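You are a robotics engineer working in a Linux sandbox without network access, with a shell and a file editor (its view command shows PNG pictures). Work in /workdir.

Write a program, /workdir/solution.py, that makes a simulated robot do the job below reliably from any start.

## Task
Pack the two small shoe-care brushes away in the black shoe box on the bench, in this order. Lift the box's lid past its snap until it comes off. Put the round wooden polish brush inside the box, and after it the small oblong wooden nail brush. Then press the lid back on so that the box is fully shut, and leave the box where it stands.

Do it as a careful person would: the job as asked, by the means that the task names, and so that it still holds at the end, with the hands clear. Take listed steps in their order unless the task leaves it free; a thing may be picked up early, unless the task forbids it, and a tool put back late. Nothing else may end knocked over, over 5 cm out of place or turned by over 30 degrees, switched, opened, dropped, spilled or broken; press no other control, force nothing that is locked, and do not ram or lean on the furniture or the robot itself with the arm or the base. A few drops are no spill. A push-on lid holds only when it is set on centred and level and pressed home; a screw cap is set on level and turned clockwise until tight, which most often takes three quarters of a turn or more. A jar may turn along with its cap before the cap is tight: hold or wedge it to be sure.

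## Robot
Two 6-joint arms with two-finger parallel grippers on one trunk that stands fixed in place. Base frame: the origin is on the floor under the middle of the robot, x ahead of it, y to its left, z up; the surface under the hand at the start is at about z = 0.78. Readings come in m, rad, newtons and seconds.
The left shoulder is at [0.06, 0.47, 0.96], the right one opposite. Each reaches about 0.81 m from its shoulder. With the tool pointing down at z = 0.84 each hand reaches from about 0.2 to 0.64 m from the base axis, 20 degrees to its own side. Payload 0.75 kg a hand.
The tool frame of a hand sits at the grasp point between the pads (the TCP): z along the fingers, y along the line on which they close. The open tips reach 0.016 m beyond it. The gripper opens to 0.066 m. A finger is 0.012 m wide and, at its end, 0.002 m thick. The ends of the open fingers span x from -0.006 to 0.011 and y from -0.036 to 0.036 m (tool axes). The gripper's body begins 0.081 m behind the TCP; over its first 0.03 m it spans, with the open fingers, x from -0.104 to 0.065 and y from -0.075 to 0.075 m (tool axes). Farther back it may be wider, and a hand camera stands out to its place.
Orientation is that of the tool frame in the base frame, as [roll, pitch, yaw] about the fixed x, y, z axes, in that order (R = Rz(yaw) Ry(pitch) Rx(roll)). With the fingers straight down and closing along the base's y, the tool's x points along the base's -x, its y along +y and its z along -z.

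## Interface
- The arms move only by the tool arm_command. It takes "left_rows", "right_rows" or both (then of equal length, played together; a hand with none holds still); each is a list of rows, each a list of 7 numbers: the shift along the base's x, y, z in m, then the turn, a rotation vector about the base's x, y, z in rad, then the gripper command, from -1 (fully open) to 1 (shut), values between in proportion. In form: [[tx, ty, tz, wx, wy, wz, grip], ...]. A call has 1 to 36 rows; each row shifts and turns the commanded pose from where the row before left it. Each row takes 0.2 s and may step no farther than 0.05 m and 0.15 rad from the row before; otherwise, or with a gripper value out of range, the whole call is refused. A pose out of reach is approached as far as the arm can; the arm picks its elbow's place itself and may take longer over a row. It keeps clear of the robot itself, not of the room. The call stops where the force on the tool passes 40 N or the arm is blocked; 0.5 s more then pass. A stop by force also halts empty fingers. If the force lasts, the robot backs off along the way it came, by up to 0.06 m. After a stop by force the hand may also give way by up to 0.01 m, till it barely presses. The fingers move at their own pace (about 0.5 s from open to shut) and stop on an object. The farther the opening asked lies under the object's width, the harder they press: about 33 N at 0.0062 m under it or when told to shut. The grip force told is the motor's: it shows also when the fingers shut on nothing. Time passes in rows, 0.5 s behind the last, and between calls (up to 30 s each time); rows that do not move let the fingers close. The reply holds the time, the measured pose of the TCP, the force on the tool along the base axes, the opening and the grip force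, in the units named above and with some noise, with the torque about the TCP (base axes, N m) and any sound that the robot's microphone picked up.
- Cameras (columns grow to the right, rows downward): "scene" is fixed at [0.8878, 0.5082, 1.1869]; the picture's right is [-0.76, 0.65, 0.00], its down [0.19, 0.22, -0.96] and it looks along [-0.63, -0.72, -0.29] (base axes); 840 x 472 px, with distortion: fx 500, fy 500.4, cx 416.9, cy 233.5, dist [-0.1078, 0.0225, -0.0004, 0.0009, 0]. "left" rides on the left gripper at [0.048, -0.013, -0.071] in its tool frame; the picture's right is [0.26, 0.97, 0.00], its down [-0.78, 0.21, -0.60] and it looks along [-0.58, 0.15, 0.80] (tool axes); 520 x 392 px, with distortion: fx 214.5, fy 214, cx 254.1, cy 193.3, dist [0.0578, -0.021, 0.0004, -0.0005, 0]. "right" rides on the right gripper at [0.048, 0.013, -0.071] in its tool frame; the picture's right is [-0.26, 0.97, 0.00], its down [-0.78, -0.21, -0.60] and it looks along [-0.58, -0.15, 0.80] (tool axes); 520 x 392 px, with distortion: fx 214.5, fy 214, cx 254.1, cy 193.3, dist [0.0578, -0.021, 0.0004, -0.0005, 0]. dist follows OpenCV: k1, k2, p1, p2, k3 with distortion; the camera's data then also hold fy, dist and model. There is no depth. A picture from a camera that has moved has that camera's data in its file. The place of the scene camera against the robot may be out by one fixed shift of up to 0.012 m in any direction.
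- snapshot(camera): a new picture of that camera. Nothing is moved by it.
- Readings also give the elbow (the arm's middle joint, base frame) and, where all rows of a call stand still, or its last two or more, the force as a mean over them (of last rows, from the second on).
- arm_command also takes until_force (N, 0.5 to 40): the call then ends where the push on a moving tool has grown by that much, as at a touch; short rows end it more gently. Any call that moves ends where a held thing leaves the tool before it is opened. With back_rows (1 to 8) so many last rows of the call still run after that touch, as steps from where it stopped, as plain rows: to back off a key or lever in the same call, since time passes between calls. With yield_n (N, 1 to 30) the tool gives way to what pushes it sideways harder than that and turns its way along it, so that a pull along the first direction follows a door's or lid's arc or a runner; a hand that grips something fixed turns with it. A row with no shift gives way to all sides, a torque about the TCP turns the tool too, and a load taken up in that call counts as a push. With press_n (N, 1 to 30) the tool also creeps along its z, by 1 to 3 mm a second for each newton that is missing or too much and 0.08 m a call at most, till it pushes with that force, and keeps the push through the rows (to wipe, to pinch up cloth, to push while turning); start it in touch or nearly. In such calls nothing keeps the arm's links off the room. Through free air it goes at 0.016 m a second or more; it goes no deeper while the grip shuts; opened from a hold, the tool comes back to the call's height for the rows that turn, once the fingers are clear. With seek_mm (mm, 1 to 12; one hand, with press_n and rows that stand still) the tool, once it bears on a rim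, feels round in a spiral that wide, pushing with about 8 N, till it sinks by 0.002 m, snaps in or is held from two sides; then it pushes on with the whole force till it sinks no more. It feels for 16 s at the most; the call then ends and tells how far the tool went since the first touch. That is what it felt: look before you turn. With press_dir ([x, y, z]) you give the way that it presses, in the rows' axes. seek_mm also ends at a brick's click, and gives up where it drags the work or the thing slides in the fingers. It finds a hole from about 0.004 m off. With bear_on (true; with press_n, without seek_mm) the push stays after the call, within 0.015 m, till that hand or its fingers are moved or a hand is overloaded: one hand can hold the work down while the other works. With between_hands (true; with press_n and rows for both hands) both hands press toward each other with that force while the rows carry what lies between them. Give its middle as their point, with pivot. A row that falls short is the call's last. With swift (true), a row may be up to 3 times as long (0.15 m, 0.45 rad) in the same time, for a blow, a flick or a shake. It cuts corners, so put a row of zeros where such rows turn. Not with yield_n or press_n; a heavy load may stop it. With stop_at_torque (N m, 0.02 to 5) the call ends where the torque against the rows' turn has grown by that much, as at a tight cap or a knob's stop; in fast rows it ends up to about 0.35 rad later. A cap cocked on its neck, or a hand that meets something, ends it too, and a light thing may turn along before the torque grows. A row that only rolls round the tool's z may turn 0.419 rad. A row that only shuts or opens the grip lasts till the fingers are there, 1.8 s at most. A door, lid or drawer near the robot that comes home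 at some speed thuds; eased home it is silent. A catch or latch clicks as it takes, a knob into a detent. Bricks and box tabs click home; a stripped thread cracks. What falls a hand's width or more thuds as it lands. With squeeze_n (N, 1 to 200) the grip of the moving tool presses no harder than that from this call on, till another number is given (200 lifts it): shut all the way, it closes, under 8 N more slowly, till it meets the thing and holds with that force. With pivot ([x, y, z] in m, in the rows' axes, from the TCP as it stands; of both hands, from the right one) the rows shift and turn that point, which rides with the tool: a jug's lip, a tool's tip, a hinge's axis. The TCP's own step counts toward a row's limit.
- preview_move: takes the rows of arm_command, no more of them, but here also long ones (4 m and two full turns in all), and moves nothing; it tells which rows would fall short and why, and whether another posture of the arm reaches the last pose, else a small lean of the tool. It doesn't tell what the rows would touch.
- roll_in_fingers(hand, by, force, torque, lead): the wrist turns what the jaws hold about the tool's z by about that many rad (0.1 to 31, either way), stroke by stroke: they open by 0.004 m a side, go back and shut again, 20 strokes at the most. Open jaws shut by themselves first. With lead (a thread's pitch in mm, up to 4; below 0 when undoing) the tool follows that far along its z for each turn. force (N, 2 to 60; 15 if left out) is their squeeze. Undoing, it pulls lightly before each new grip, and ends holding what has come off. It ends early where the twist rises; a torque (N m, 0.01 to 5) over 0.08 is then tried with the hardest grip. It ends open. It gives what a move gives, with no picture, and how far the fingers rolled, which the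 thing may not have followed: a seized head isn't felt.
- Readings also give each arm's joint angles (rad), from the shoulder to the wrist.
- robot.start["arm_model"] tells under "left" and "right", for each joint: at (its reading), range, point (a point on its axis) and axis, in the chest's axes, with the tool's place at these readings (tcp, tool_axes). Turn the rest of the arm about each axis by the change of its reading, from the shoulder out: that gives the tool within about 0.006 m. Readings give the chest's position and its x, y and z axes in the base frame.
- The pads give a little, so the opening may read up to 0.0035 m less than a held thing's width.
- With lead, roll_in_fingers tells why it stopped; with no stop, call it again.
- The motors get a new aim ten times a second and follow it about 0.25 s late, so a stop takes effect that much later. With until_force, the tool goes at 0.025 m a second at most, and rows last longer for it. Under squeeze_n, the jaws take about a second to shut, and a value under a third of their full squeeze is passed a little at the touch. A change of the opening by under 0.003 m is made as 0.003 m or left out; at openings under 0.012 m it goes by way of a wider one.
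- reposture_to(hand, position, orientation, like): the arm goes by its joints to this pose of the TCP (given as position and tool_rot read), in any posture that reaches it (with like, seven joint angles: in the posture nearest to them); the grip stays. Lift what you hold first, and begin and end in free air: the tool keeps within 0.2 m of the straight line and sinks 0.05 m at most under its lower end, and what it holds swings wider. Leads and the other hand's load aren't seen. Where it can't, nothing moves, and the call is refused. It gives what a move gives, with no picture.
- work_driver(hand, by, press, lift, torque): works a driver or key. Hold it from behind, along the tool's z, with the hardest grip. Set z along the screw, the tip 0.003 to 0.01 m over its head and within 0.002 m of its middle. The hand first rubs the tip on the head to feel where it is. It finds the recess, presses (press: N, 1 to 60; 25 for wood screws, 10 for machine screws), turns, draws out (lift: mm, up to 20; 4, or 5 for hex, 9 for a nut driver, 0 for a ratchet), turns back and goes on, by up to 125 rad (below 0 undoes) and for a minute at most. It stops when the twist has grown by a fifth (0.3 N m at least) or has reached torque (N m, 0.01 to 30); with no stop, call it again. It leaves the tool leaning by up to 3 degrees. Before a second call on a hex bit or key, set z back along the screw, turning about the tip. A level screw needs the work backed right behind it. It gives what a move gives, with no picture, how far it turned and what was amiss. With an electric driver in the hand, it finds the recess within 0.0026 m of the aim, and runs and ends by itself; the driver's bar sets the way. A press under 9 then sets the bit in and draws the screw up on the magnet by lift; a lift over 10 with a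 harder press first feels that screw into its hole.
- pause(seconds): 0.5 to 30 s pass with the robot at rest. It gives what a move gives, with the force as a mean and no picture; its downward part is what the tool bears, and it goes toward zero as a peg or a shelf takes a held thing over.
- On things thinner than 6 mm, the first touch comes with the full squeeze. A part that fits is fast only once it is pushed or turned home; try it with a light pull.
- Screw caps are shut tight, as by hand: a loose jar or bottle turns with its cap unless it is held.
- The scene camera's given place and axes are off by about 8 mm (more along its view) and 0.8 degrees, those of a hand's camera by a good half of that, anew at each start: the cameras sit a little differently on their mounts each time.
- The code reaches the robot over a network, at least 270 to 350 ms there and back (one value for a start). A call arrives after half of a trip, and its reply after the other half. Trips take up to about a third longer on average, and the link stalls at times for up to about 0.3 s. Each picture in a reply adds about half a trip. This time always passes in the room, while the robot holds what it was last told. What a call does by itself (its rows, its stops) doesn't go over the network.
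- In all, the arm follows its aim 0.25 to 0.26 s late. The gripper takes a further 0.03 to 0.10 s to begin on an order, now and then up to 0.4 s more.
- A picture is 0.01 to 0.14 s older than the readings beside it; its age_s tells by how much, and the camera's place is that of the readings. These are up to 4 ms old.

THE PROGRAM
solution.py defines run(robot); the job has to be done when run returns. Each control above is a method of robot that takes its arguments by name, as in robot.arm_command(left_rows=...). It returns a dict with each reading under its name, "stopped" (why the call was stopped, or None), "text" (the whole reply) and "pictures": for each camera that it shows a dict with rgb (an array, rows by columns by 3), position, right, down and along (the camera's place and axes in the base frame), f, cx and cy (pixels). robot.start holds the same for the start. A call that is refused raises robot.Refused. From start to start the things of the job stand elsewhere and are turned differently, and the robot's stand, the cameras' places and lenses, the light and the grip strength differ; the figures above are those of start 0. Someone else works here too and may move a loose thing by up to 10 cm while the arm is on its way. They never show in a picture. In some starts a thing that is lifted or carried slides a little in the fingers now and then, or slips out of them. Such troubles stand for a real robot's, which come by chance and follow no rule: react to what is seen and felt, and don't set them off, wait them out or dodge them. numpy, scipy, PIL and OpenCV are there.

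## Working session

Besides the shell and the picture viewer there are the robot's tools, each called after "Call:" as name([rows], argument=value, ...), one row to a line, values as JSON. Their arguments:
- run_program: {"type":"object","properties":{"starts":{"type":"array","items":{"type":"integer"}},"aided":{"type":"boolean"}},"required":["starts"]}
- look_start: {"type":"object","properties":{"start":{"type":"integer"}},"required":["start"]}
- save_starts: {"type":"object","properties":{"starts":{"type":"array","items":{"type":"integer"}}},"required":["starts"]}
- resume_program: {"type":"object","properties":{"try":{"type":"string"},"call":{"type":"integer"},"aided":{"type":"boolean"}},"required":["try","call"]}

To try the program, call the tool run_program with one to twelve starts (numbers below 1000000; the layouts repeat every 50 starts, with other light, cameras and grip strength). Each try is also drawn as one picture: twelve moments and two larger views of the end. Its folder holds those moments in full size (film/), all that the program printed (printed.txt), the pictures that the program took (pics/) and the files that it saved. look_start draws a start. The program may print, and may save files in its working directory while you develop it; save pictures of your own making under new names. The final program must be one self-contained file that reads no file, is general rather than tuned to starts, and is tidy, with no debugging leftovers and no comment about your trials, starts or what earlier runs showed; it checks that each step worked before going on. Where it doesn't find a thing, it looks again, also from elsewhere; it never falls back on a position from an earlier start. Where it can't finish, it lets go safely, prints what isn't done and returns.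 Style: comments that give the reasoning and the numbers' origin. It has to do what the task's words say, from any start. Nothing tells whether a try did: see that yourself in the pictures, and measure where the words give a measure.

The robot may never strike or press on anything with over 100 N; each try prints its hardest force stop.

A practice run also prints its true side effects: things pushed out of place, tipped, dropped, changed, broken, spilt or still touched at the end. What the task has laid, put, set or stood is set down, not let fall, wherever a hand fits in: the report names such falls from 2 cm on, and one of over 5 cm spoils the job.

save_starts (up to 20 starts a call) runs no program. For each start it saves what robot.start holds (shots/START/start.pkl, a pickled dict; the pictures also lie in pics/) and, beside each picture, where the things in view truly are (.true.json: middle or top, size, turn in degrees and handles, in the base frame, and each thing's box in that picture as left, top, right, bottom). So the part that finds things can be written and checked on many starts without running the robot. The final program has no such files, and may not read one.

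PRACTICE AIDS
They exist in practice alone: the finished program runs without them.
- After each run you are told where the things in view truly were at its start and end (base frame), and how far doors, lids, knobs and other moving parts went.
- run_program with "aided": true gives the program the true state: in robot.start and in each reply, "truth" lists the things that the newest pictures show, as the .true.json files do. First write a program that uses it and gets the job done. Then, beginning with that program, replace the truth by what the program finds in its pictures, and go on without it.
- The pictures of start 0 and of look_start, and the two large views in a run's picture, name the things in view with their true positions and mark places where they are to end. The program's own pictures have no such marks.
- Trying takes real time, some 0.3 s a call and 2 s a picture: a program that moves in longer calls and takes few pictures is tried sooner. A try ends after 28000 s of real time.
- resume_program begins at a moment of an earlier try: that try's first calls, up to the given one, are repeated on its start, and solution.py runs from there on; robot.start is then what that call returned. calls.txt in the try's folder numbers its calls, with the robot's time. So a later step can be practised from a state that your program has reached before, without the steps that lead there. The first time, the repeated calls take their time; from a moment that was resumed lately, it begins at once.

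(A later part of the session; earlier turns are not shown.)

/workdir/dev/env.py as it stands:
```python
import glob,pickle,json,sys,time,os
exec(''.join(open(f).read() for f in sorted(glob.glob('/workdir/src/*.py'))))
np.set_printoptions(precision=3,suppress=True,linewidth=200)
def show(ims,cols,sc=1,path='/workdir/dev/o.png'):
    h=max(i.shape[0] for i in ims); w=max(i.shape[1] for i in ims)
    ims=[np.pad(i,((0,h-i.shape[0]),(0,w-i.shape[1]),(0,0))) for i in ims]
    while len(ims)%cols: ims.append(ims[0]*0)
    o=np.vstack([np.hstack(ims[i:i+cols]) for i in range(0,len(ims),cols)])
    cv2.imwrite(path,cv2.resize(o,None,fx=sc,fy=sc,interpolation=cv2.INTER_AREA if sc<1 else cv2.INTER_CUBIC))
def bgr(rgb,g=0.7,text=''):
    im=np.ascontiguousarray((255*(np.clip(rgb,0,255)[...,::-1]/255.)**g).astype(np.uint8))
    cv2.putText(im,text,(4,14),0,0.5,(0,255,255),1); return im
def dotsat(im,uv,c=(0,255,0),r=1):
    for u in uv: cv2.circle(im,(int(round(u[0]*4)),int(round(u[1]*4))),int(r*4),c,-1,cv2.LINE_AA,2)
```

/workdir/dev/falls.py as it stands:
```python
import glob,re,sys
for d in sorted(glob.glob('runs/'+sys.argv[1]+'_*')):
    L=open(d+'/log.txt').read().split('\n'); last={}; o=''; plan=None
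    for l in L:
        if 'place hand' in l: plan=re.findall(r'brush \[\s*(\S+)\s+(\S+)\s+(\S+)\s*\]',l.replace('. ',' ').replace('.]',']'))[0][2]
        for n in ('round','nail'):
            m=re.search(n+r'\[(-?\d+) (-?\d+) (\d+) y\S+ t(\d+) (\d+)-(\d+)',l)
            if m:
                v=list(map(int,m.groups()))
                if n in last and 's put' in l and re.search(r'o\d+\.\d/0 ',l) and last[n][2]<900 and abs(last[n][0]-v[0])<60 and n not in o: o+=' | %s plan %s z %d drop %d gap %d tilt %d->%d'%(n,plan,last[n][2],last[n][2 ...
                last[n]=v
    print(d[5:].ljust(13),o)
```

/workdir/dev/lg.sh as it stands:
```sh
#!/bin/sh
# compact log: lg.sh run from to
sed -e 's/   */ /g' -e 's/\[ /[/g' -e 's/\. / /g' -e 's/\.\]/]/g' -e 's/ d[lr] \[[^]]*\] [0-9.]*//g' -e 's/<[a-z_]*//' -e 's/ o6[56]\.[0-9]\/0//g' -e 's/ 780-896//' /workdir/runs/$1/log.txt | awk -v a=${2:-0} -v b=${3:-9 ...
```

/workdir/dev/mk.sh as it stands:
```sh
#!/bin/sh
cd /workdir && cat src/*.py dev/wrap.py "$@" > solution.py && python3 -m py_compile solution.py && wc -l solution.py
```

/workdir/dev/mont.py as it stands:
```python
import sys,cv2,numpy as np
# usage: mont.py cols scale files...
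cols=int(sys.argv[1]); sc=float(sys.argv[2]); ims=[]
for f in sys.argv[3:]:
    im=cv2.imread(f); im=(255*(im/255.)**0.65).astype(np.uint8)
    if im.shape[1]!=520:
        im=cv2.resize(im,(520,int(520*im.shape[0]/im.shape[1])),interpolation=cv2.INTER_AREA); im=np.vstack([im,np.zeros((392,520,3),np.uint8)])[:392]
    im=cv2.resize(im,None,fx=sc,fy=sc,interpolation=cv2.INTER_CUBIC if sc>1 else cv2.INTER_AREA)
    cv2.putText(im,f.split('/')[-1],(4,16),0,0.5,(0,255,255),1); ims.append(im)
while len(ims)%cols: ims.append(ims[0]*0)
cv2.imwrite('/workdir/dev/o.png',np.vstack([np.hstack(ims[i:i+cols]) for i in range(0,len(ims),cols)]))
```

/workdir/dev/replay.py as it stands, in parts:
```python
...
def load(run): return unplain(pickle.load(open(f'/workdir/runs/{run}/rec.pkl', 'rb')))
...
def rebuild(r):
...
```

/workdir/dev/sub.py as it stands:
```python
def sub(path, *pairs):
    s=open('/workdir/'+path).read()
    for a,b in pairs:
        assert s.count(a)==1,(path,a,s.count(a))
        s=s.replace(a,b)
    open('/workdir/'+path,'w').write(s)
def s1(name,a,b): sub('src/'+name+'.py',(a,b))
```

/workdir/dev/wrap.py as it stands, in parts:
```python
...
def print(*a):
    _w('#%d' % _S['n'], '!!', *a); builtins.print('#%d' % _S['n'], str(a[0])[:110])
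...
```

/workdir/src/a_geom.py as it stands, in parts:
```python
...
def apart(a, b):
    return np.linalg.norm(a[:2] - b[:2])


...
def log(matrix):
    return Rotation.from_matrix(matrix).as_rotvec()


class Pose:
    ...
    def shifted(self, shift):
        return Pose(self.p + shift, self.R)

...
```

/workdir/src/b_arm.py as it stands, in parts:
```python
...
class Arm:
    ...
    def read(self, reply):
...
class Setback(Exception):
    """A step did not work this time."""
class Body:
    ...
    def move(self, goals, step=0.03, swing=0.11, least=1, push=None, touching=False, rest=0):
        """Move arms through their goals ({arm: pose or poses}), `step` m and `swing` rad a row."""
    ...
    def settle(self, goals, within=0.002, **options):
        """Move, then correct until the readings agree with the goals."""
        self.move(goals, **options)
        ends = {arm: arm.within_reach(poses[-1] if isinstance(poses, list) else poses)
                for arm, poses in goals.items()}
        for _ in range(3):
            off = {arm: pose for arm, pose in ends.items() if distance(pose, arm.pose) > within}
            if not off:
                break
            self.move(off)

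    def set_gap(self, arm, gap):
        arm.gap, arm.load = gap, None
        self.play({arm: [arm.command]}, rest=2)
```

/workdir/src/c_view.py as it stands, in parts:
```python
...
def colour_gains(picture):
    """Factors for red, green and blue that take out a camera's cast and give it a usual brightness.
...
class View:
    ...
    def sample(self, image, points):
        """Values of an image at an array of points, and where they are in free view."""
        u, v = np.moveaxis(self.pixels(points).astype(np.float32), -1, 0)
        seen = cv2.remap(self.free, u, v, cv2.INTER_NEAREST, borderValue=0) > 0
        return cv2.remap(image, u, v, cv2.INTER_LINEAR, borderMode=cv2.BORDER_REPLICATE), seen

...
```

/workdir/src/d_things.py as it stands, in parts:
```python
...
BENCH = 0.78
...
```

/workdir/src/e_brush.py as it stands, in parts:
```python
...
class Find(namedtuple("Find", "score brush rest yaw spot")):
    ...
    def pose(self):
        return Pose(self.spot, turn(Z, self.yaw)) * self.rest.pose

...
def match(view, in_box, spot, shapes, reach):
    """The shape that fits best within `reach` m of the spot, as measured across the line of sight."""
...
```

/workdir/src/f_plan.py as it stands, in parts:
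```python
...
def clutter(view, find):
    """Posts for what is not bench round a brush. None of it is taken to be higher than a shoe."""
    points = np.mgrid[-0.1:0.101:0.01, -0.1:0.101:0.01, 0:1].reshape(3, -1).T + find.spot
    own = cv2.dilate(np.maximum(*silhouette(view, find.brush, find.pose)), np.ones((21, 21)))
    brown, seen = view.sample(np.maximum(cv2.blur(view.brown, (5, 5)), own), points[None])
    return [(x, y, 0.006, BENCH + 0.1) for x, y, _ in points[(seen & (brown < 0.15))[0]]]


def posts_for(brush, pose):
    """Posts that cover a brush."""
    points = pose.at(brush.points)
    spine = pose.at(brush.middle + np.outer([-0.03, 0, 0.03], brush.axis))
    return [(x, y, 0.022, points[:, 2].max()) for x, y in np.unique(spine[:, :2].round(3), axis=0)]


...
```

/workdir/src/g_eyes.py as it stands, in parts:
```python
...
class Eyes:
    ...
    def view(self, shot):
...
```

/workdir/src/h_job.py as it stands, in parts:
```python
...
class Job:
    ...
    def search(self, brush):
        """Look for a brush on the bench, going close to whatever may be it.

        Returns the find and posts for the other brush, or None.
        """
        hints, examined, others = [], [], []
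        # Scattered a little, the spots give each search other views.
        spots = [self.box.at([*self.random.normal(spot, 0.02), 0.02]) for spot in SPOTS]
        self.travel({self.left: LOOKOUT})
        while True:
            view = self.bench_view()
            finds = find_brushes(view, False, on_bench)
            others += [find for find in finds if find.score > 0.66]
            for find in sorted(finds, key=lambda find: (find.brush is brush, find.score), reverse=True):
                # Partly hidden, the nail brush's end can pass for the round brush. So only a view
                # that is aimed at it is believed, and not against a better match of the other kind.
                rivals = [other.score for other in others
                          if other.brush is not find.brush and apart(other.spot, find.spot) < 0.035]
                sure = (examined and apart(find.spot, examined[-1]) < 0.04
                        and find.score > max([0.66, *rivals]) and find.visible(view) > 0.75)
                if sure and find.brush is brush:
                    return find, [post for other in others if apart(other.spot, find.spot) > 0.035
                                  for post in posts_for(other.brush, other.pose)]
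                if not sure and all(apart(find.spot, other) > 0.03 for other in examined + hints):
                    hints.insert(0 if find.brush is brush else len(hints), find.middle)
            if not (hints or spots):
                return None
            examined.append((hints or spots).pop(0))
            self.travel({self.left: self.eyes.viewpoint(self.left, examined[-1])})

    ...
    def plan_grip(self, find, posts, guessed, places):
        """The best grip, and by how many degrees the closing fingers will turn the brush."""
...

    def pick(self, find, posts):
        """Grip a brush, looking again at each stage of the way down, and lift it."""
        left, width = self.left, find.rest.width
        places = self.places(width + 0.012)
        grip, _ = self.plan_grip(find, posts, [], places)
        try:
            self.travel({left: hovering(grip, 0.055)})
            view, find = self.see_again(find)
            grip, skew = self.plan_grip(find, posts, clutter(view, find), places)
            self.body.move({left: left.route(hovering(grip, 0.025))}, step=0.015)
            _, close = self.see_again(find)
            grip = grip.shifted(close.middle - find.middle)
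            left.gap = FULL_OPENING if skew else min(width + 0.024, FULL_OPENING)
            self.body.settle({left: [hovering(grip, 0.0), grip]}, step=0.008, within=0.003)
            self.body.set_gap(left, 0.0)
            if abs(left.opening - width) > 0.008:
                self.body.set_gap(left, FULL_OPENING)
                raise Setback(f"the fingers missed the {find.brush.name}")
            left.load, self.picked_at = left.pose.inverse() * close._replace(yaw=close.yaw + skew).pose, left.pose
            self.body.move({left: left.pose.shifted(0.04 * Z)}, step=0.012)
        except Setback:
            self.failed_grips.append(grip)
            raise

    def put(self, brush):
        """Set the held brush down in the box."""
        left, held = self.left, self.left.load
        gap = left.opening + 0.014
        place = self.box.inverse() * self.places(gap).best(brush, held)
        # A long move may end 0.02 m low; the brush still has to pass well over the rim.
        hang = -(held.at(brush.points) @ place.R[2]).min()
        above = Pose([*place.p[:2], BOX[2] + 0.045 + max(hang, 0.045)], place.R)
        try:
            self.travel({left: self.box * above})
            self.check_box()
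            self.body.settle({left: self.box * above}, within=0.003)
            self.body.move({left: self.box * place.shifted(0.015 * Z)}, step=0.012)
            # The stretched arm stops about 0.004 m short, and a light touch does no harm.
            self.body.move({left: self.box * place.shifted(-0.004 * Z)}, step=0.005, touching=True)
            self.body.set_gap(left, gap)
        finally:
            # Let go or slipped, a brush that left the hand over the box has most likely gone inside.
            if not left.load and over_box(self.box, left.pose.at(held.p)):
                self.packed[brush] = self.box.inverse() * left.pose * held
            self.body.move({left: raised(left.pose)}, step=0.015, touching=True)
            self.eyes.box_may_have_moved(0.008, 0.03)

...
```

Call:
run_program(starts=[49,35,44,1014,1019,1020,1024,1027,1031,1036,1049,1007], aided=true)

```text
start 49: the program ran to its end; ended at 367 s after 161 calls; force stops 1, the hardest at 40 N; side effects: none; picture: runs/046_start49/film.png
truly, at the start (base frame, m): shoe box middle [0.46, -0.15, 0.838], turned -90.0 degrees; round polish brush middle [0.563, 0.145, 0.811], turned 47.0 degrees; nail brush middle [0.435, 0.187, 0.797], turned -138.0 degrees; box lid middle [0.46, -0.15, 0.882], turned -90.0 degrees
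truly, at the end (base frame, m): shoe box middle [0.463, -0.139, 0.838], turned -90.0 degrees; box lid middle [0.463, -0.139, 0.882], turned -91.0 degrees
#78 Setback: the round polish brush is not where it was
#112 Setback: stopped in row 1 (left hand): the force on the tool passed its limit at 40 N (the readings are from a
#161 Done.

start 35: the program ran to its end; ended at 284 s after 135 calls; force stops 0; side effects: none; picture: runs/046_start35/film.png
truly, at the start (base frame, m): shoe box middle [0.46, -0.05, 0.838], turned -90.0 degrees; round polish brush middle [0.581, 0.167, 0.811], turned -126.0 degrees; nail brush middle [0.278, 0.19, 0.797], turned 97.0 degrees; box lid middle [0.46, -0.05, 0.882], turned -90.0 degrees
truly, at the end (base frame, m): shoe box middle [0.466, -0.049, 0.838], turned -89.0 degrees; box lid middle [0.466, -0.049, 0.882], turned -89.0 degrees
truly, parts that move: left bench drawer slides from 0 (shut) to 320 (open) mm: 0 at the start, 0 to 0 on the way, 0 at the end
#135 Done.

start 44: the program ran to its end; ended at 311 s after 149 calls; force stops 0; side effects: none; picture: runs/046_start44/film.png
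truly, at the start (base frame, m): shoe box middle [0.51, -0.1, 0.838], turned -90.0 degrees; round polish brush middle [0.639, 0.173, 0.811], turned -170.0 degrees; nail brush middle [0.382, 0.187, 0.797], turned -77.0 degrees; box lid middle [0.51, -0.1, 0.882], turned -90.0 degrees
truly, at the end (base frame, m): shoe box middle [0.517, -0.093, 0.838], turned -89.0 degrees; box lid middle [0.517, -0.093, 0.882], turned -89.0 degrees
truly, parts that move: left bench drawer slides from 0 (shut) to 320 (open) mm: 0 at the start, 0 to 0 on the way, 0 at the end; right bench drawer slides from 0 (shut) to 320 (open) mm: 0 at the start, 0 to 0 on the way, 0 at the end
#100 Setback: the nail brush is not where it was
#149 Done.

start 1014: the program ran to its end; ended at 302 s after 143 calls; force stops 0; side effects: none; picture: runs/046_start1014/film.png
truly, at the start (base frame, m): shoe box middle [0.51, -0.15, 0.838], turned -90.0 degrees; round polish brush middle [0.605, 0.058, 0.811], turned 24.0 degrees; nail brush middle [0.572, 0.17, 0.797], turned -169.0 degrees; box lid middle [0.51, -0.15, 0.882], turned -90.0 degrees
truly, at the end (base frame, m): shoe box middle [0.509, -0.146, 0.838], turned -89.0 degrees; box lid middle [0.509, -0.146, 0.882], turned -90.0 degrees
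truly, parts that move: right bench drawer slides from 0 (shut) to 320 (open) mm: 0 at the start, 0 to 0 on the way, 0 at the end; left bench drawer slides from 0 (shut) to 320 (open) mm: 0 at the start, 0 to 0 on the way, 0 at the end
#143 Done.

start 1019: the program ran to its end; ended at 298 s after 146 calls; force stops 0; side effects: nail brush was let fall 4 cm into its place; picture: runs/046_start1019/film.png
truly, at the start (base frame, m): shoe box middle [0.46, -0.15, 0.838], turned -90.0 degrees; round polish brush middle [0.565, 0.051, 0.811], turned 3.0 degrees; nail brush middle [0.353, 0.089, 0.797], turned -53.0 degrees; box lid middle [0.46, -0.15, 0.882], turned -90.0 degrees
truly, at the end (base frame, m): shoe box middle [0.464, -0.141, 0.838], turned -92.0 degrees; box lid middle [0.464, -0.141, 0.882], turned -91.0 degrees
truly, parts that move: left bench drawer slides from 0 (shut) to 320 (open) mm: 0 at the start, 0 to 0 on the way, 0 at the end
#98 Setback: the nail brush is not where it was
#146 Done.

start 1020: the program ran to its end; ended at 323 s after 165 calls; force stops 0; side effects: none; picture: runs/046_start1020/film.png
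truly, at the start (base frame, m): shoe box middle [0.51, -0.1, 0.838], turned -90.0 degrees; round polish brush middle [0.59, 0.26, 0.811], turned 132.0 degrees; nail brush middle [0.545, 0.104, 0.797], turned 171.0 degrees; box lid middle [0.51, -0.1, 0.882], turned -90.0 degrees
truly, at the end (base frame, m): shoe box middle [0.524, -0.105, 0.838], turned -88.0 degrees; box lid middle [0.524, -0.105, 0.882], turned -88.0 degrees
truly, parts that move: right bench drawer slides from 0 (shut) to 320 (open) mm: 0 at the start, 0 to 0 on the way, 0 at the end; left bench drawer slides from 0 (shut) to 320 (open) mm: 0 at the start, 0 to 0 on the way, 0 at the end
#95 Setback: the round polish brush is not where it was
#165 Done.

start 1024: the program ran to its end; ended at 292 s after 142 calls; force stops 3, the hardest at 40 N; side effects: none; picture: runs/046_start1024/film.png
truly, at the start (base frame, m): shoe box middle [0.46, -0.15, 0.838], turned -90.0 degrees; round polish brush middle [0.564, 0.075, 0.811], turned -7.0 degrees; nail brush middle [0.297, 0.095, 0.797], turned 74.0 degrees; box lid middle [0.46, -0.15, 0.882], turned -90.0 degrees; left bench drawer middle [0.448, 0.1, 0.672], slid to 0.0 (shut 0.0, open 0.32)
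truly, at the end (base frame, m): shoe box middle [0.466, -0.143, 0.838], turned -90.0 degrees; box lid middle [0.466, -0.143, 0.882], turned -90.0 degrees; right bench drawer middle [0.447, -0.56, 0.672], slid to 0.0 (shut 0.0, open 0.32); left bench drawer middle [0.448, 0.1, 0.672], slid to 0.0 (shut 0.0, open 0.32)
truly, parts that move: left bench drawer slides from 0 (shut) to 320 (open) mm: 0 at the start, 0 to 0 on the way, 0 at the end; right bench drawer slides from 0 (shut) to 320 (open) mm: 0 at the start, 0 to 0 on the way, 0 at the end
#142 Done.

start 1027: the program ran to its end; ended at 296 s after 141 calls; force stops 0; side effects: none; picture: runs/046_start1027/film.png
truly, at the start (base frame, m): shoe box middle [0.46, -0.15, 0.838], turned -90.0 degrees; round polish brush middle [0.622, 0.142, 0.811], turned -94.0 degrees; nail brush middle [0.314, 0.128, 0.797], turned 163.0 degrees; box lid middle [0.46, -0.15, 0.882], turned -90.0 degrees
truly, at the end (base frame, m): shoe box middle [0.459, -0.141, 0.838], turned -90.0 degrees; box lid middle [0.459, -0.141, 0.882], turned -90.0 degrees
#141 Done.

start 1031: the program ran to its end; ended at 293 s after 139 calls; force stops 0; side effects: none; picture: runs/046_start1031/film.png
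truly, at the start (base frame, m): shoe box middle [0.51, -0.1, 0.838], turned -90.0 degrees; round polish brush middle [0.548, 0.275, 0.811], turned -150.0 degrees; nail brush middle [0.368, 0.15, 0.797], turned -71.0 degrees; box lid middle [0.51, -0.1, 0.882], turned -90.0 degrees
truly, at the end (base frame, m): shoe box middle [0.512, -0.094, 0.838], turned -90.0 degrees; box lid middle [0.512, -0.094, 0.882], turned -90.0 degrees
truly, parts that move: left bench drawer slides from 0 (shut) to 320 (open) mm: 0 at the start, 0 to 0 on the way, 0 at the end; right bench drawer slides from 0 (shut) to 320 (open) mm: 0 at the start, 0 to 0 on the way, 0 at the end
#139 Done.

start 1036: the program ran to its end; ended at 274 s after 140 calls; force stops 0; side effects: nail brush was let fall 3 cm into its place; picture: runs/046_start1036/film.png
truly, at the start (base frame, m): shoe box middle [0.51, -0.1, 0.838], turned -90.0 degrees; round polish brush middle [0.594, 0.101, 0.811], turned 41.0 degrees; nail brush middle [0.482, 0.157, 0.797], turned 117.0 degrees; box lid middle [0.51, -0.1, 0.882], turned -90.0 degrees
truly, at the end (base frame, m): shoe box middle [0.515, -0.093, 0.838], turned -90.0 degrees; box lid middle [0.515, -0.093, 0.882], turned -90.0 degrees
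truly, parts that move: left bench drawer slides from 0 (shut) to 320 (open) mm: 0 at the start, 0 to 0 on the way, 0 at the end; right bench drawer slides from 0 (shut) to 320 (open) mm: 0 at the start, 0 to 0 on the way, 0 at the end
#140 Done.

start 1049: the program ran to its end; ended at 364 s after 159 calls; force stops 1, the hardest at 40 N; side effects: nail brush was let fall 3 cm into its place; picture: runs/046_start1049/film.png
truly, at the start (base frame, m): shoe box middle [0.46, -0.15, 0.838], turned -90.0 degrees; round polish brush middle [0.563, 0.145, 0.811], turned 47.0 degrees; nail brush middle [0.435, 0.187, 0.797], turned -138.0 degrees; box lid middle [0.46, -0.15, 0.882], turned -90.0 degrees
truly, at the end (base frame, m): shoe box middle [0.46, -0.156, 0.838], turned -91.0 degrees; box lid middle [0.46, -0.156, 0.882], turned -91.0 degrees
#77 Setback: the round polish brush is not where it was
#111 Setback: stopped in row 1 (left hand): the force on the tool passed its limit at 40 N (the readings are from a
#159 Done.

start 1007: the program ran to its end; ended at 279 s after 137 calls; force stops 0; side effects: none; picture: runs/046_start1007/film.png
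truly, at the start (base frame, m): shoe box middle [0.46, -0.05, 0.838], turned -90.0 degrees; round polish brush middle [0.565, 0.31, 0.811], turned -26.0 degrees; nail brush middle [0.4, 0.277, 0.797], turned 147.0 degrees; box lid middle [0.46, -0.05, 0.882], turned -90.0 degrees; black school shoe middle [0.611, 0.437, 0.822], turned -89.0 degrees
truly, at the end (base frame, m): shoe box middle [0.467, -0.048, 0.838], turned -89.0 degrees; box lid middle [0.467, -0.048, 0.882], turned -89.0 degrees
#137 Done.
```

```bash
cd /workdir; sh dev/lg.sh 046_start49 103 135 175 | grep -v -E "miss" ; echo; sh dev/lg.sh 046_start1024 0 999 150 | grep -B1 -A2 -E ">> \['stop" | cut -c1-150
```

```text
#103 209s travel L[427 221 980] F[2 -2 8] | 
#104 sight [30] [1] s0.8 box [456 -150] y-1.7 | 
#104 brushes nail0 [433 180 780] y42 s1.12 v1.00
#105 223s travel L[480 224 871] F[4 -2 5] | 
#106 sight [0] [0] s0.0 box [456 -150] y-1.7 | 
#106 brushes~ nail0 [431 181 780] y42 s1.10 v0.92
#107 230s pick L[467 213 846] F[5 -1 6] | 
#108 sight [0] [0] s0.0 box [456 -150] y-1.7 | 
#108 brushes~ nail0 [431 181 780] y42 s1.10 v0.93
#109 232s pick L[463 204 819] F[2 -1 20] o60.0/0 | 
#110 234s pick L[463 204 819] F[-24 8 23] o60.0/0 | 
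#111 235s pick L[462 205 819] F[-16 4 30] o60.0/0 | 
#112 >> ['stopped in row 1 (left hand): the force on the tool passed its limit at 40 N (the readings are from after the stop); the commanded pose is now the measured one']
#112 236s pick L[463 204 820] F[9 -5 3] o60.0/0 | 
#112 !! Setback: stopped in row 1 (left hand): the force on the tool passed its limit at 40 N (the readings are from after the stop)
#113 240s travel L[258 192 1035] F[12 -14 5] | 
#114 sight [4] [1] s0.2 box [456 -150] y-1.7 | 
#114 brushes nail0 [435 180 780] y42 s1.10 v1.00
#115 246s travel L[429 215 977] F[2 -2 6] | 
#116 sight [25] [1] s0.3 box [456 -150] y-1.6 | 
#116 brushes nail0 [435 182 780] y42 s1.11 v1.00
#117 260s travel L[383 136 869] F[2 -4 5] | 
#118 sight [0] [0] s0.0 box [456 -150] y-1.6 | 
#118 brushes~ nail0 [431 177 780] y40 s1.06 v1.00
#119 265s pick L[395 149 845] F[2 -6 6] | 
#120 sight [0] [0] s0.0 box [456 -150] y-1.6 | 
#120 brushes~ nail0 [433 178 778] y40 s0.99 v1.00
#121 268s pick L[408 161 809] F[2 -4 5] o60.0/0 | 
#122 269s pick L[406 157 806] F[-8 13 5] o60.0/0 | 
#123 271s pick L[406 155 806] F[-5 8 5] o35.0/33 | nail[435 186 797 y-138 t0 780-814]
#124 272s pick L[405 156 842] F[0 3 -10] o35.0/32 | nail[434 187 833 y-138 t1 816-851]
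#124 place hand [426 -69 859] brush [414 -77 825] tilt 56 stretch 0.590
#125 282s travel L[429 -71 1014] F[-18 26 -8] o35.0/32 | nail[428 -83 977 y47 t74 924-1031]
#127 sight [81] [0.78] s1.1 box [458 -149] y-1.1 | nail[428 -83 978 y47 t74 924-1031]
#128 285s put L[428 -70 1016] F[-3 3 -10] o35.0/33 | nail[433 -83 981 y53 t76 928-1034]
#129 286s put L[428 -71 1016] F[20 -33 6] o35.0/33 | nail[432 -84 981 y53 t77 928-1034]
#130 287s put L[429 -69 1016] F[20 -31 6] o35.0/33 | nail[434 -83 981 y54 t77 928-1034]
#131 288s put L[429 -69 1017] F[20 -31 6] o35.0/33 | nail[434 -83 982 y54 t77 929-1035]
#132 292s put L[427 -71 880] F[-19 29 -3] o35.0/32 | nail[426 -76 843 y25 t65 790-896]
#133 293s put L[435 -71 866] F[18 -26 12] o35.0/33 | nail[432 -76 830 y24 t62 778-883]
#134 295s put L[434 -68 861] F[2 -4 5] o49.0/0 | nail[472 -83 801 y5 t0 784-818]
#135 298s put L[434 -69 999] F[-2 2 -10] o49.0/0 | 
end lid[463 -139 882 y-91 t0 864-900] box[463 -139 838 y-90 t0] round[468 -27 815 y144 t0 784-846] nail[470 -79 801 y6 t0 784-818]

#80 place hand [445 -45 852] brush [447 -50 827] tilt 3 stretch 0.590
#81 >> ['stopped in row 3 (left hand): the force on the tool passed its limit at 40 N (the readings are from after the stop); the commanded pose is no
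#81 150s travel L[555 65 893] F[-25 22 -5] o29.0/33 | round[568 73 868 y-7 t2 836-900]
#82 153s travel L[448 -50 1001] F[-7 10 0] o29.0/33 | round[467 -49 980 y-12 t18 941-1019]
--
#113 223s put L[435 -82 863] F[0 2 4] o48.8/0 | round[471 -36 815 y-11 t0 784-846] nail[457 -82 801 y-38 t0 784-818]
#114 >> ['stopped in row 6 (left hand): the force on the tool passed its limit at 40 N (the readings are from after the stop); the commanded pose is n
#114 225s put L[436 -86 906] F[-16 26 -3] o48.8/0 | 
#115 >> ['stopped in row 3 (left hand): the force on the tool passed its limit at 40 N (the readings are from after the stop); the commanded pose is n
#115 226s put L[438 -84 914] F[-12 18 0] o48.8/0 | 
#116 228s put L[436 -83 1004] F[-3 4 -9] o48.8/0 | 
```

```bash
cd /workdir; ls runs/046_start49/ | grep -E "^v(102|104|106|108)" ; python3 dev/mont.py 2 1 $(ls runs/046_start49/v10[2468]_*brush.jpg); python3 - <<'EOF'
import json,glob
for f in sorted(glob.glob('/workdir/runs/046_start49/pics/*_left.json'))[18:24]:
    d=json.load(open(f)); print(f[-13:], [round(x,3) for x in d['position']], [round(x,2) for x in d['along']])
EOF
```

```text
v102_79_left.jpg
v102_80_brush.jpg
v104_81_left.jpg
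v104_82_brush.jpg
v106_83_left.jpg
v106_84_brush.jpg
v108_85_left.jpg
v108_86_brush.jpg
107_left.json [0.483, 0.161, 0.984] [0.43, -0.05, -0.9]
109_left.json [0.477, 0.154, 0.956] [0.43, -0.06, -0.9]
115_left.json [0.439, -0.052, 1.082] [0.23, 0.29, -0.93]
126_left.json [0.4, -0.032, 1.068] [0.23, -0.24, -0.94]
128_left.json [0.203, 0.189, 1.123] [0.58, 0.08, -0.81]
131_left.json [0.376, 0.231, 1.047] [0.65, -0.08, -0.75]
```

View /workdir/dev/o.png

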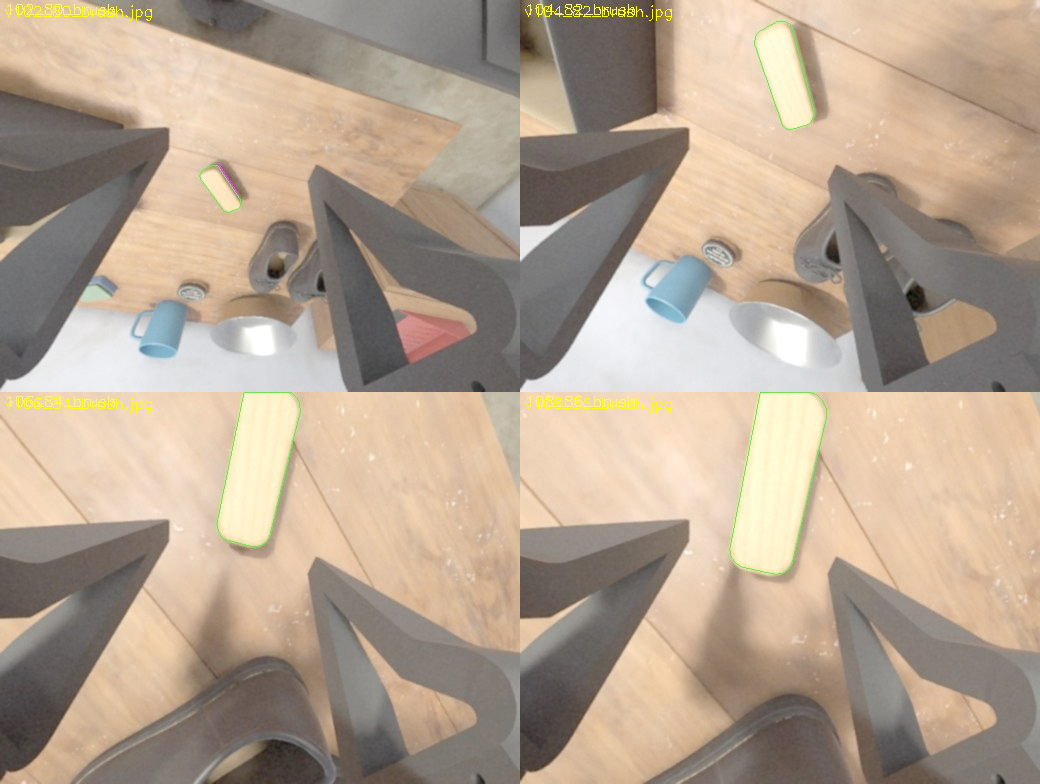

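```bash
cd /workdir; python3 dev/falls.py 046 | cut -c1-170; sh dev/lg.sh 046_start1019 78 125 175 | grep -E "place|put|brushes|!!" | cut -c1-160; sh dev/lg.sh 046_start1020 20 60 150 | grep -E "guide|miss|sight" | cut -c1-140 | tail -22
```

```text
046_start1007  | round plan 821 z 822 drop 7 gap 5 tilt 5->0 | nail plan 811 z 804 drop 3 gap -1 tilt 6->0
046_start1014  | round plan 843 z 838 drop 23 gap 19 tilt 11->0 | nail plan 832 z 828 drop 27 gap -5 tilt 56->0
046_start1019  | round plan 830 z 826 drop 11 gap 7 tilt 9->0 | nail plan 839 z 844 drop 43 gap 14 tilt 41->0
046_start1020  | round plan 834 z 828 drop 13 gap 11 tilt 4->0 | nail plan 835 z 829 drop 28 gap -2 tilt 49->0
046_start1024  | round plan 827 z 824 drop 9 gap 7 tilt 4->0 | nail plan 828 z 828 drop 27 gap -5 tilt 54->0
046_start1027  | round plan 832 z 827 drop 12 gap 6 tilt 10->0 | nail plan 824 z 830 drop 29 gap -6 tilt 58->0
046_start1031  | round plan 827 z 824 drop 9 gap 7 tilt 4->0 | nail plan 835 z 832 drop 6 gap -2 tilt 51->44
046_start1036  | round plan 832 z 829 drop 14 gap 11 tilt 8->0 | nail plan 831 z 831 drop 30 gap -2 tilt 49->0
046_start1049  | round plan 829 z 829 drop 14 gap 11 tilt 7->0 | nail plan 829 z 831 drop 30 gap -1 tilt 53->0
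046_start35    | round plan 814 z 816 drop 1 gap -1 tilt 5->0 | nail plan 812 z 813 drop 12 gap -2 tilt 18->0
046_start44    | round plan 835 z 834 drop 19 gap 12 tilt 15->0 | nail plan 827 z 828 drop 27 gap -5 tilt 51->0
046_start49    | round plan 828 z 827 drop 12 gap 9 tilt 6->0 | nail plan 825 z 830 drop 29 gap -6 tilt 62->0
#80 place hand [458 -42 852] brush [461 -46 830] tilt 8 stretch 0.589
#84 149s put L[459 -43 996] F[3 -3 6] o29.0/26 | round[469 -46 973 y-4 t14 937-1010]
#85 152s put L[455 -43 867] F[-20 26 -1] o29.0/26 | round[462 -40 843 y-5 t9 808-878]
#86 154s put L[459 -41 850] F[-4 3 7] o29.0/26 | lid[460 -284 884 y-92 t11 837-932] box[465 -146 838 y-92 t0] round[466 -39 826 y-5 t9 791-861]
#87 155s put L[459 -42 850] F[-20 23 4] o43.0/0 | box[465 -147 838 y-92 t0] round[470 -33 815 y-4 t0 784-846]
#88 158s put L[464 -42 993] F[10 -14 -2] o43.0/0 | lid[460 -284 885 y-92 t11 837-932]
#90 brushes roun0 [472 -42 780] y-8 s1.11 v1.00 nail0 [475 -139 780] y-3 s0.65 v1.00
#92 brushes nail2 [359 79 780] y123 s0.76 v0.59
#94 brushes nail0 [353 83 780] y125 s1.17 v1.00
#96 brushes~ nail0 [355 82 780] y125 s0.96 v0.92
#98 brushes~ nail0 [330 109 780] y116 s0.18 v1.00
#98 !! Setback: the nail brush is not where it was
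#100 brushes nail0 [277 84 780] y120 s1.13 v1.00
#102 brushes nail0 [275 83 780] y120 s1.05 v1.00
#104 brushes~ nail0 [277 84 780] y120 s1.00 v0.95
#106 brushes~ nail0 [275 86 780] y122 s1.04 v1.00
#109 place hand [445 -72 866] brush [428 -80 839] tilt 42 stretch 0.592
#113 222s put L[445 -72 1000] F[0 -1 -9] o34.9/26 | nail[435 -77 975 y-156 t53 925-1024]
#114 223s put L[446 -70 1005] F[19 -28 5] o34.9/25 | nail[436 -75 980 y-156 t53 930-1029]
#115 224s put L[446 -71 1006] F[18 -25 4] o34.9/26 | nail[436 -75 980 y-156 t54 931-1030]
#116 225s put L[444 -71 1006] F[19 -29 4] o34.9/26 | nail[435 -76 981 y-156 t54 931-1031]
#117 228s put L[446 -70 888] F[-20 27 -3] o34.9/26 | nail[433 -70 864 y-165 t41 818-910]
#118 230s put L[446 -70 868] F[3 -3 5] o34.9/26 | nail[434 -70 844 y-165 t41 798-890]
#119 232s put L[446 -70 866] F[2 -3 4] o49.0/0 | nail[457 -81 801 y-176 t0 784-818]
#120 235s put L[446 -68 999] F[9 -12 -2] o49.0/0 | 
#122 brushes roun0 [472 -45 780] y11 s0.68 v0.84 nail0 [458 -94 780] y3 s0.70 v1.00
#46 72s guide_lid_down R[509 -307 930] F[5 0 -5] o34.8/32 | lid[501 -134 947 y-86 t12 895-999] box[520 -104 861 y-91 t9 780-942]
#47 73s guide_lid_down R[509 -307 932] F[7 -1 -11] o34.8/32 | lid[502 -134 948 y-86 t12 897-1000] box[521 -105 861 y-91 t9 780-942]
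#48 74s guide_lid_down R[510 -308 934] F[8 0 -8] o34.8/32 | lid[503 -134 950 y-86 t13 896-1004] box[526 -109 838 y-91 t0]
#49 76s guide_lid_down R[510 -308 910] F[-14 0 6] o34.8/32 | lid[502 -134 925 y-86 t13 872-978]
#49 miss [0 0 -2] [0.2 0.7 0 ]
#50 78s guide_lid_down R[530 -306 910] F[-16 2 6] o34.8/32 | lid[522 -133 926 y-86 t13 873-978] box[533 -108 838 y-89 t0]
#50 miss [0 0 -2] [-0 0.2 -0 ]
#51 80s guide_lid_down R[537 -306 902] F[-13 1 6] o34.8/31 | lid[528 -132 918 y-86 t6 880-957] box[534 -108 838 y-89 t0]
#51 miss [1 -1 -3] [0.1 0.7 -0.1]
#52 82s guide_lid_down R[534 -307 897] F[5 2 6] o34.8/32 | lid[529 -133 918 y-87 t8 874-962] box[533 -108 838 y-89 t0]
#52 miss [-2 0 -7] [-0.4 0.8 0.6]
#53 84s guide_lid_down R[517 -307 949] F[17 0 -9] o34.8/32 | lid[510 -134 965 y-86 t13 913-1017] box[530 -109 838 y-89 t0]
#53 miss [-2 0 0] [0 0.2 0.2]
#55 sight [70 97] [0.79 0.81] s2.4 box [524 -113] y1.2 lid/seat [-17 -24 80] [5.1 -10.3 1.3] | lid[510 -134 964 y-86 t13 913-1016]
#56 87s guide_lid_down R[512 -315 934] F[4 1 5] o34.8/32 | lid[507 -142 951 y-87 t12 900-1002]
#57 88s guide_lid_down R[513 -315 933] F[3 0 4] o34.8/32 | lid[509 -142 949 y-87 t11 900-999]
#58 90s guide_lid_down R[513 -315 907] F[-11 1 5] o34.8/32 | lid[509 -142 924 y-87 t12 873-975]
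#58 miss [0 0 0] [-0.1 0.2 0.2]
#59 92s guide_lid_down R[531 -314 906] F[-16 0 5] o34.8/32 | lid[526 -141 923 y-87 t11 873-972] box[531 -109 838 y-88 t0]
#59 miss [1 0 1] [0.1 -0.2 -0 ]
#60 94s guide_lid_down R[539 -313 898] F[-13 0 5] o34.8/32 | lid[534 -140 916 y-87 t6 880-952] box[533 -109 838 y-88 t0]
#60 miss [2 -1 1] [-0.1 -0.1 -0.1]
```

```bash
cd /workdir; sh dev/lg.sh 046_start1020 17 46 165 | grep -v miss | cut -c1-165; grep -l -E "lift_lid<.*box\[[0-9]+ -[0-9]+ (8[4-9][0-9]|9[0-9][0-9])" runs/0[34]*/log.txt | tr '\n' ' '
```

```text
#17 >> ['heard: pop']
#17 31s pry R[506 -267 869] F[-20 -20 5] o29.7/0 | lid[521 -93 891 y-90 t3 866-916] box[517 -96 844 y-90 t4 780-908]
#18 33s pry R[502 -269 859] F[17 -14 -7] o30.0/0 | lid[517 -97 884 y-90 t0 865-902] box[517 -97 838 y-90 t0 780-897]
#19 34s draw_back L[510 81 862] F[20 -12 -6] o0.0/25 R[506 -281 859] F[-18 0 6] o30.0/0 | lid[517 -98 883 y-90 t0 865-901] box[517 -98 838 y-89 t0]
#20 36s draw_back L[511 126 860] F[19 -9 -7] o0.0/25 R[520 -319 859] F[-19 2 5] o30.0/0 | 
#21 40s travel L[374 19 1070] F[-12 19 -12] R[506 -343 905] F[-7 1 5] | 
#23 sight [46 62] [0.69 0.77] s1.4 box [511 -101] y0.4 lid/seat [0 0 0] [-0.1 0 0 ] | 
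#24 43s pinch_lid R[513 -287 884] F[-14 -1 7] | 
#26 sight [123] [0.82] s1.4 box [511 -102] y0.4 | 
#27 46s pinch_lid R[511 -276 884] F[15 -1 -10] | 
#28 46s pinch_lid R[511 -276 884] F[-3 -2 -8] | 
#29 48s pinch_lid R[513 -267 886] F[0 -2 -9] | 
#31 sight [116] [0.78] s0.9 box [511 -102] y0.4 | lid[517 -97 883 y-90 t0 865-901]
#32 51s pinch_lid R[515 -266 886] F[0 -2 -2] o34.8/32 | lid[517 -95 883 y-90 t0 865-901] box[517 -95 838 y-89 t0]
#33 53s lift_lid R[514 -266 945] F[15 1 -9] o34.8/32 | lid[516 -95 953 y-90 t4 925-982] box[517 -93 838 y-89 t0]
#34 55s guide_lid_down R[504 -302 952] F[8 1 -7] o34.8/32 | lid[501 -132 964 y-88 t10 919-1009]
#36 sight [66 102] [0.65 0.75] s3.0 box [513 -98] y0.4 lid/seat [-14 -38 82] [4.7 -7.5 0.8] | lid[500 -132 965 y-88 t10 919-1010]
#37 58s guide_lid_down R[500 -302 934] F[3 -1 4] o34.8/32 | lid[495 -127 937 y-87 t10 898-976]
#38 60s guide_lid_down R[501 -301 910] F[-15 1 6] o34.8/32 | lid[495 -126 918 y-87 t11 874-962]
#39 62s guide_lid_down R[519 -300 908] F[-16 -1 6] o34.8/32 | lid[505 -125 917 y-84 t11 873-961] box[518 -93 838 y-89 t0]
#40 64s guide_lid_down R[527 -301 904] F[-16 1 8] o34.8/32 | lid[512 -126 916 y-84 t5 880-951] box[520 -93 840 y-89 t1 780-900]
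#41 66s guide_lid_down R[525 -302 899] F[1 1 9] o34.8/32 | lid[511 -126 917 y-84 t8 874-960] box[520 -93 838 y-89 t0]
#42 68s guide_lid_down R[505 -302 947] F[17 0 -8] o34.8/32 | lid[490 -127 957 y-83 t12 910-1004] box[510 -101 869 y-89 t11 780-958]
#44 sight [35 52] [0.42 0.41] s3.2 box [519 -105] y1.8 lid/seat [-26 -22 72] [3.3 -8.5 0.5] | lid[489 -127 957 y-83 t12 910-1004] box[510 -101 869 y-89 t11 780-957]
#44 sight [31 76] [0.39 0.61] s2.9 box [518 -106] y1.8 lid/seat [-31 -24 73] [3.2 -8.8 3.2] | 
#45 71s guide_lid_down R[508 -307 931] F[0 0 3] o34.8/32 | lid[499 -134 947 y-85 t12 896-999] box[518 -104 861 y-90 t9 780-942]
#46 72s guide_lid_down R[509 -307 930] F[5 0 -5] o34.8/32 | lid[501 -134 947 y-86 t12 895-999] box[520 -104 861 y-91 t9 780-942]
end lid[524 -105 882 y-88 t0 864-900] box[524 -105 838 y-88 t0] round[466 -39 815 y121 t0 784-846] nail[508 -29 801 y-90 t0 784-818]
runs/042_start217/log.txt 
```

```bash
cd /workdir; python3 - <<'EOF'
import re,glob,collections
D=collections.defaultdict(list)
for f in glob.glob('/workdir/runs/0[34]*/log.txt'):
    for l in open(f):
        m=re.match(r'#\d+ \d+s (\w+)',l)
        if m:
            for F in re.findall(r'F\[([^]]*)\]',l): D[m.group(1)].append((int(F.split()[2]),f.split('/')[3]))
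for k,v in D.items():
    v.sort(); print(k,len(v),[x[0] for x in v[-8:]],v[-1][1])
EOF
cat > dev/edge.py <<'EOF'
exec(open('/workdir/dev/replay.py').read())
for run in ('046_start49','046_start1031','046_start1019','046_start1014'):
    R_=load(run); G={sh['arm']:colour_gains(sh['picture']) for sh in R_[0]['shots']}
    for r in R_:
        if len(r['shots'])==1:
            for sh in r['shots']: sh['picture']=dict(sh['picture'],gains=G[sh['arm']])
            e,shots,k=rebuild(r); v=e.view(shots[0]); xs=np.arange(.1,.4,.01)
            b,s=v.sample(v.brown,np.c_[xs,xs*0+.25,xs*0+.78][None]); print(run,round(r['box'].p[0],2),'edge',xs[(b[0]>.4)&s[0]][0].round(2),'seen from',xs[s[0]][0].round(2)); break
EOF
cd dev; OMP_NUM_THREADS=1 python3 edge.py
```

```text
travel 3258 [10, 11, 11, 11, 12, 12, 14, 30] 038_start213
pry 1366 [7, 7, 7, 7, 7, 7, 7, 8] 039_start207
draw_back 1000 [8, 8, 8, 8, 8, 8, 8, 8] 046_start49
pinch_lid 1025 [8, 8, 8, 8, 8, 8, 9, 9] 039_start210
lift_lid 317 [7, 7, 7, 7, 7, 7, 7, 8] 037_start200
guide_lid_down 624 [8, 9, 9, 9, 9, 9, 10, 10] 038_start212
let_lid_go 354 [8, 8, 8, 8, 8, 8, 8, 8] 046_start1019
slide_lid_aside 190 [8, 8, 8, 8, 8, 8, 9, 9] 037_start212
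pick 813 [20, 22, 23, 23, 29, 29, 30, 36] 046_start1049
put 843 [9, 9, 9, 9, 9, 10, 10, 12] 046_start49
push_lid 386 [6, 6, 6, 6, 6, 6, 6, 7] 036_start169
press_lid 389 [20, 20, 20, 22, 23, 24, 24, 27] 039_start213
leave 180 [9, 9, 9, 9, 9, 9, 10, 10] 031_start117
push_box 9 [3, 4, 4, 4, 5, 5, 5, 5] 041_start254
046_start49 0.46 edge 0.23 seen from 0.17
046_start1031 0.52 edge 0.28 seen from 0.17
046_start1019 0.46 edge 0.23 seen from 0.16
046_start1014 0.5 edge 0.27 seen from 0.16
```

```bash
cd /workdir; grep -E "^#[0-9]+ [0-9]+s pick.*F\[ *-?[0-9]+ +-?[0-9]+ +(1[2-9]|[2-9][0-9])\]" runs/0[34]*/log.txt | sed -e 's/   */ /g' -e 's/\/log.txt//' | cut -c6-150; cat > /tmp/ed.py <<'EOF'
from sub import s1 as sub
sub('f_plan', '''    """Posts for what is not bench round a brush. None of it is taken to be higher than a shoe."""
    points = np.mgrid[-0.1:0.101:0.01, -0.1:0.101:0.01, 0:1].reshape(3, -1).T + find.spot
''', '''    """Posts for what is not bench round a brush. None of it is taken to be higher than a shoe."""
    # A leaning hand spans up to 0.2 m from the brush. Under x = 0.3 the floor would pass for clutter.
    points = np.mgrid[-0.2:0.201:0.01, -0.2:0.201:0.01, 0:1].reshape(3, -1).T + find.spot
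    points = points[points[:, 0] > 0.3]
''')
sub('h_job', '''        Returns the find and posts for the other brush, or None.
''', '''        Returns the find, posts for the other brush and posts for the clutter round it, or None.
''')
sub('h_job', '''                    return find, [post for other in others if apart(other.spot, find.spot) > 0.035
                                  for post in posts_for(other.brush, other.pose)]
''', '''                    posts = [post for other in others if apart(other.spot, find.spot) > 0.035
                             for post in posts_for(other.brush, other.pose)]
                    return find, posts, clutter(view, find)
''')
sub('h_job', 'def pick(self, find, posts):', 'def pick(self, find, posts, guessed):')
sub('h_job', 'self.plan_grip(find, posts, [], places)', 'self.plan_grip(find, posts, guessed, places)')
sub('h_job', 'self.plan_grip(find, posts, clutter(view, find), places)', 'self.plan_grip(find, posts, guessed + clutter(view, find), places)')
sub('h_job', '''            # The stretched arm stops about 0.004 m short, and a light touch does no harm.
            self.body.move({left: self.box * place.shifted(-0.004 * Z)}, step=0.005, touching=True)
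''', '''            # The stretched arm stops some millimetres short, and a light touch does no harm.
            for beyond in (0.004, 0.009):
                if left.pose.p[2] > BENCH + place.p[2]:
                    self.body.move({left: self.box * place.shifted(-beyond * Z)}, step=0.005, touching=True)
''')
sub('b_arm', '''            if not off:
                break
            self.move(off)
''', '''            if not off:
                break
            # Friction reads as 14 N upward at the most.
            if any(arm.force[2] > 18 for arm in off):
                raise Setback("a hand has come down on something")
            self.move(off)
''')
EOF
cd dev; PYTHONPATH=. python3 /tmp/ed.py; cd ..; sh dev/mk.sh
```

```text
036_start253:#98 190s pick<pack L[396 253 816] F[-9 0 22] o60.0/0 | 
036_start253:#99 191s pick<pack L[395 254 816] F[-26 0 29] o60.0/0 | 
036_start253:#101 193s pick<pack L[397 254 816] F[ 7 -7 14] o60.0/0 | 
046_start1049:#108 227s pick<pack L[462 205 820] F[ 6 -2 23] o59.7/0 | 
046_start1049:#109 228s pick<pack L[462 205 820] F[ 2 -6 29] o59.7/0 | 
046_start1049:#110 229s pick<pack L[461 206 820] F[-1 -4 36] o59.7/0 | 
046_start49:#109 232s pick<pack L[463 204 819] F[ 2 -1 20] o60.0/0 | 
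046_start49:#110 234s pick<pack L[463 204 819] F[-24 8 23] o60.0/0 | 
046_start49:#111 235s pick<pack L[462 205 819] F[-16 4 30] o60.0/0 | 
1933 solution.py
```

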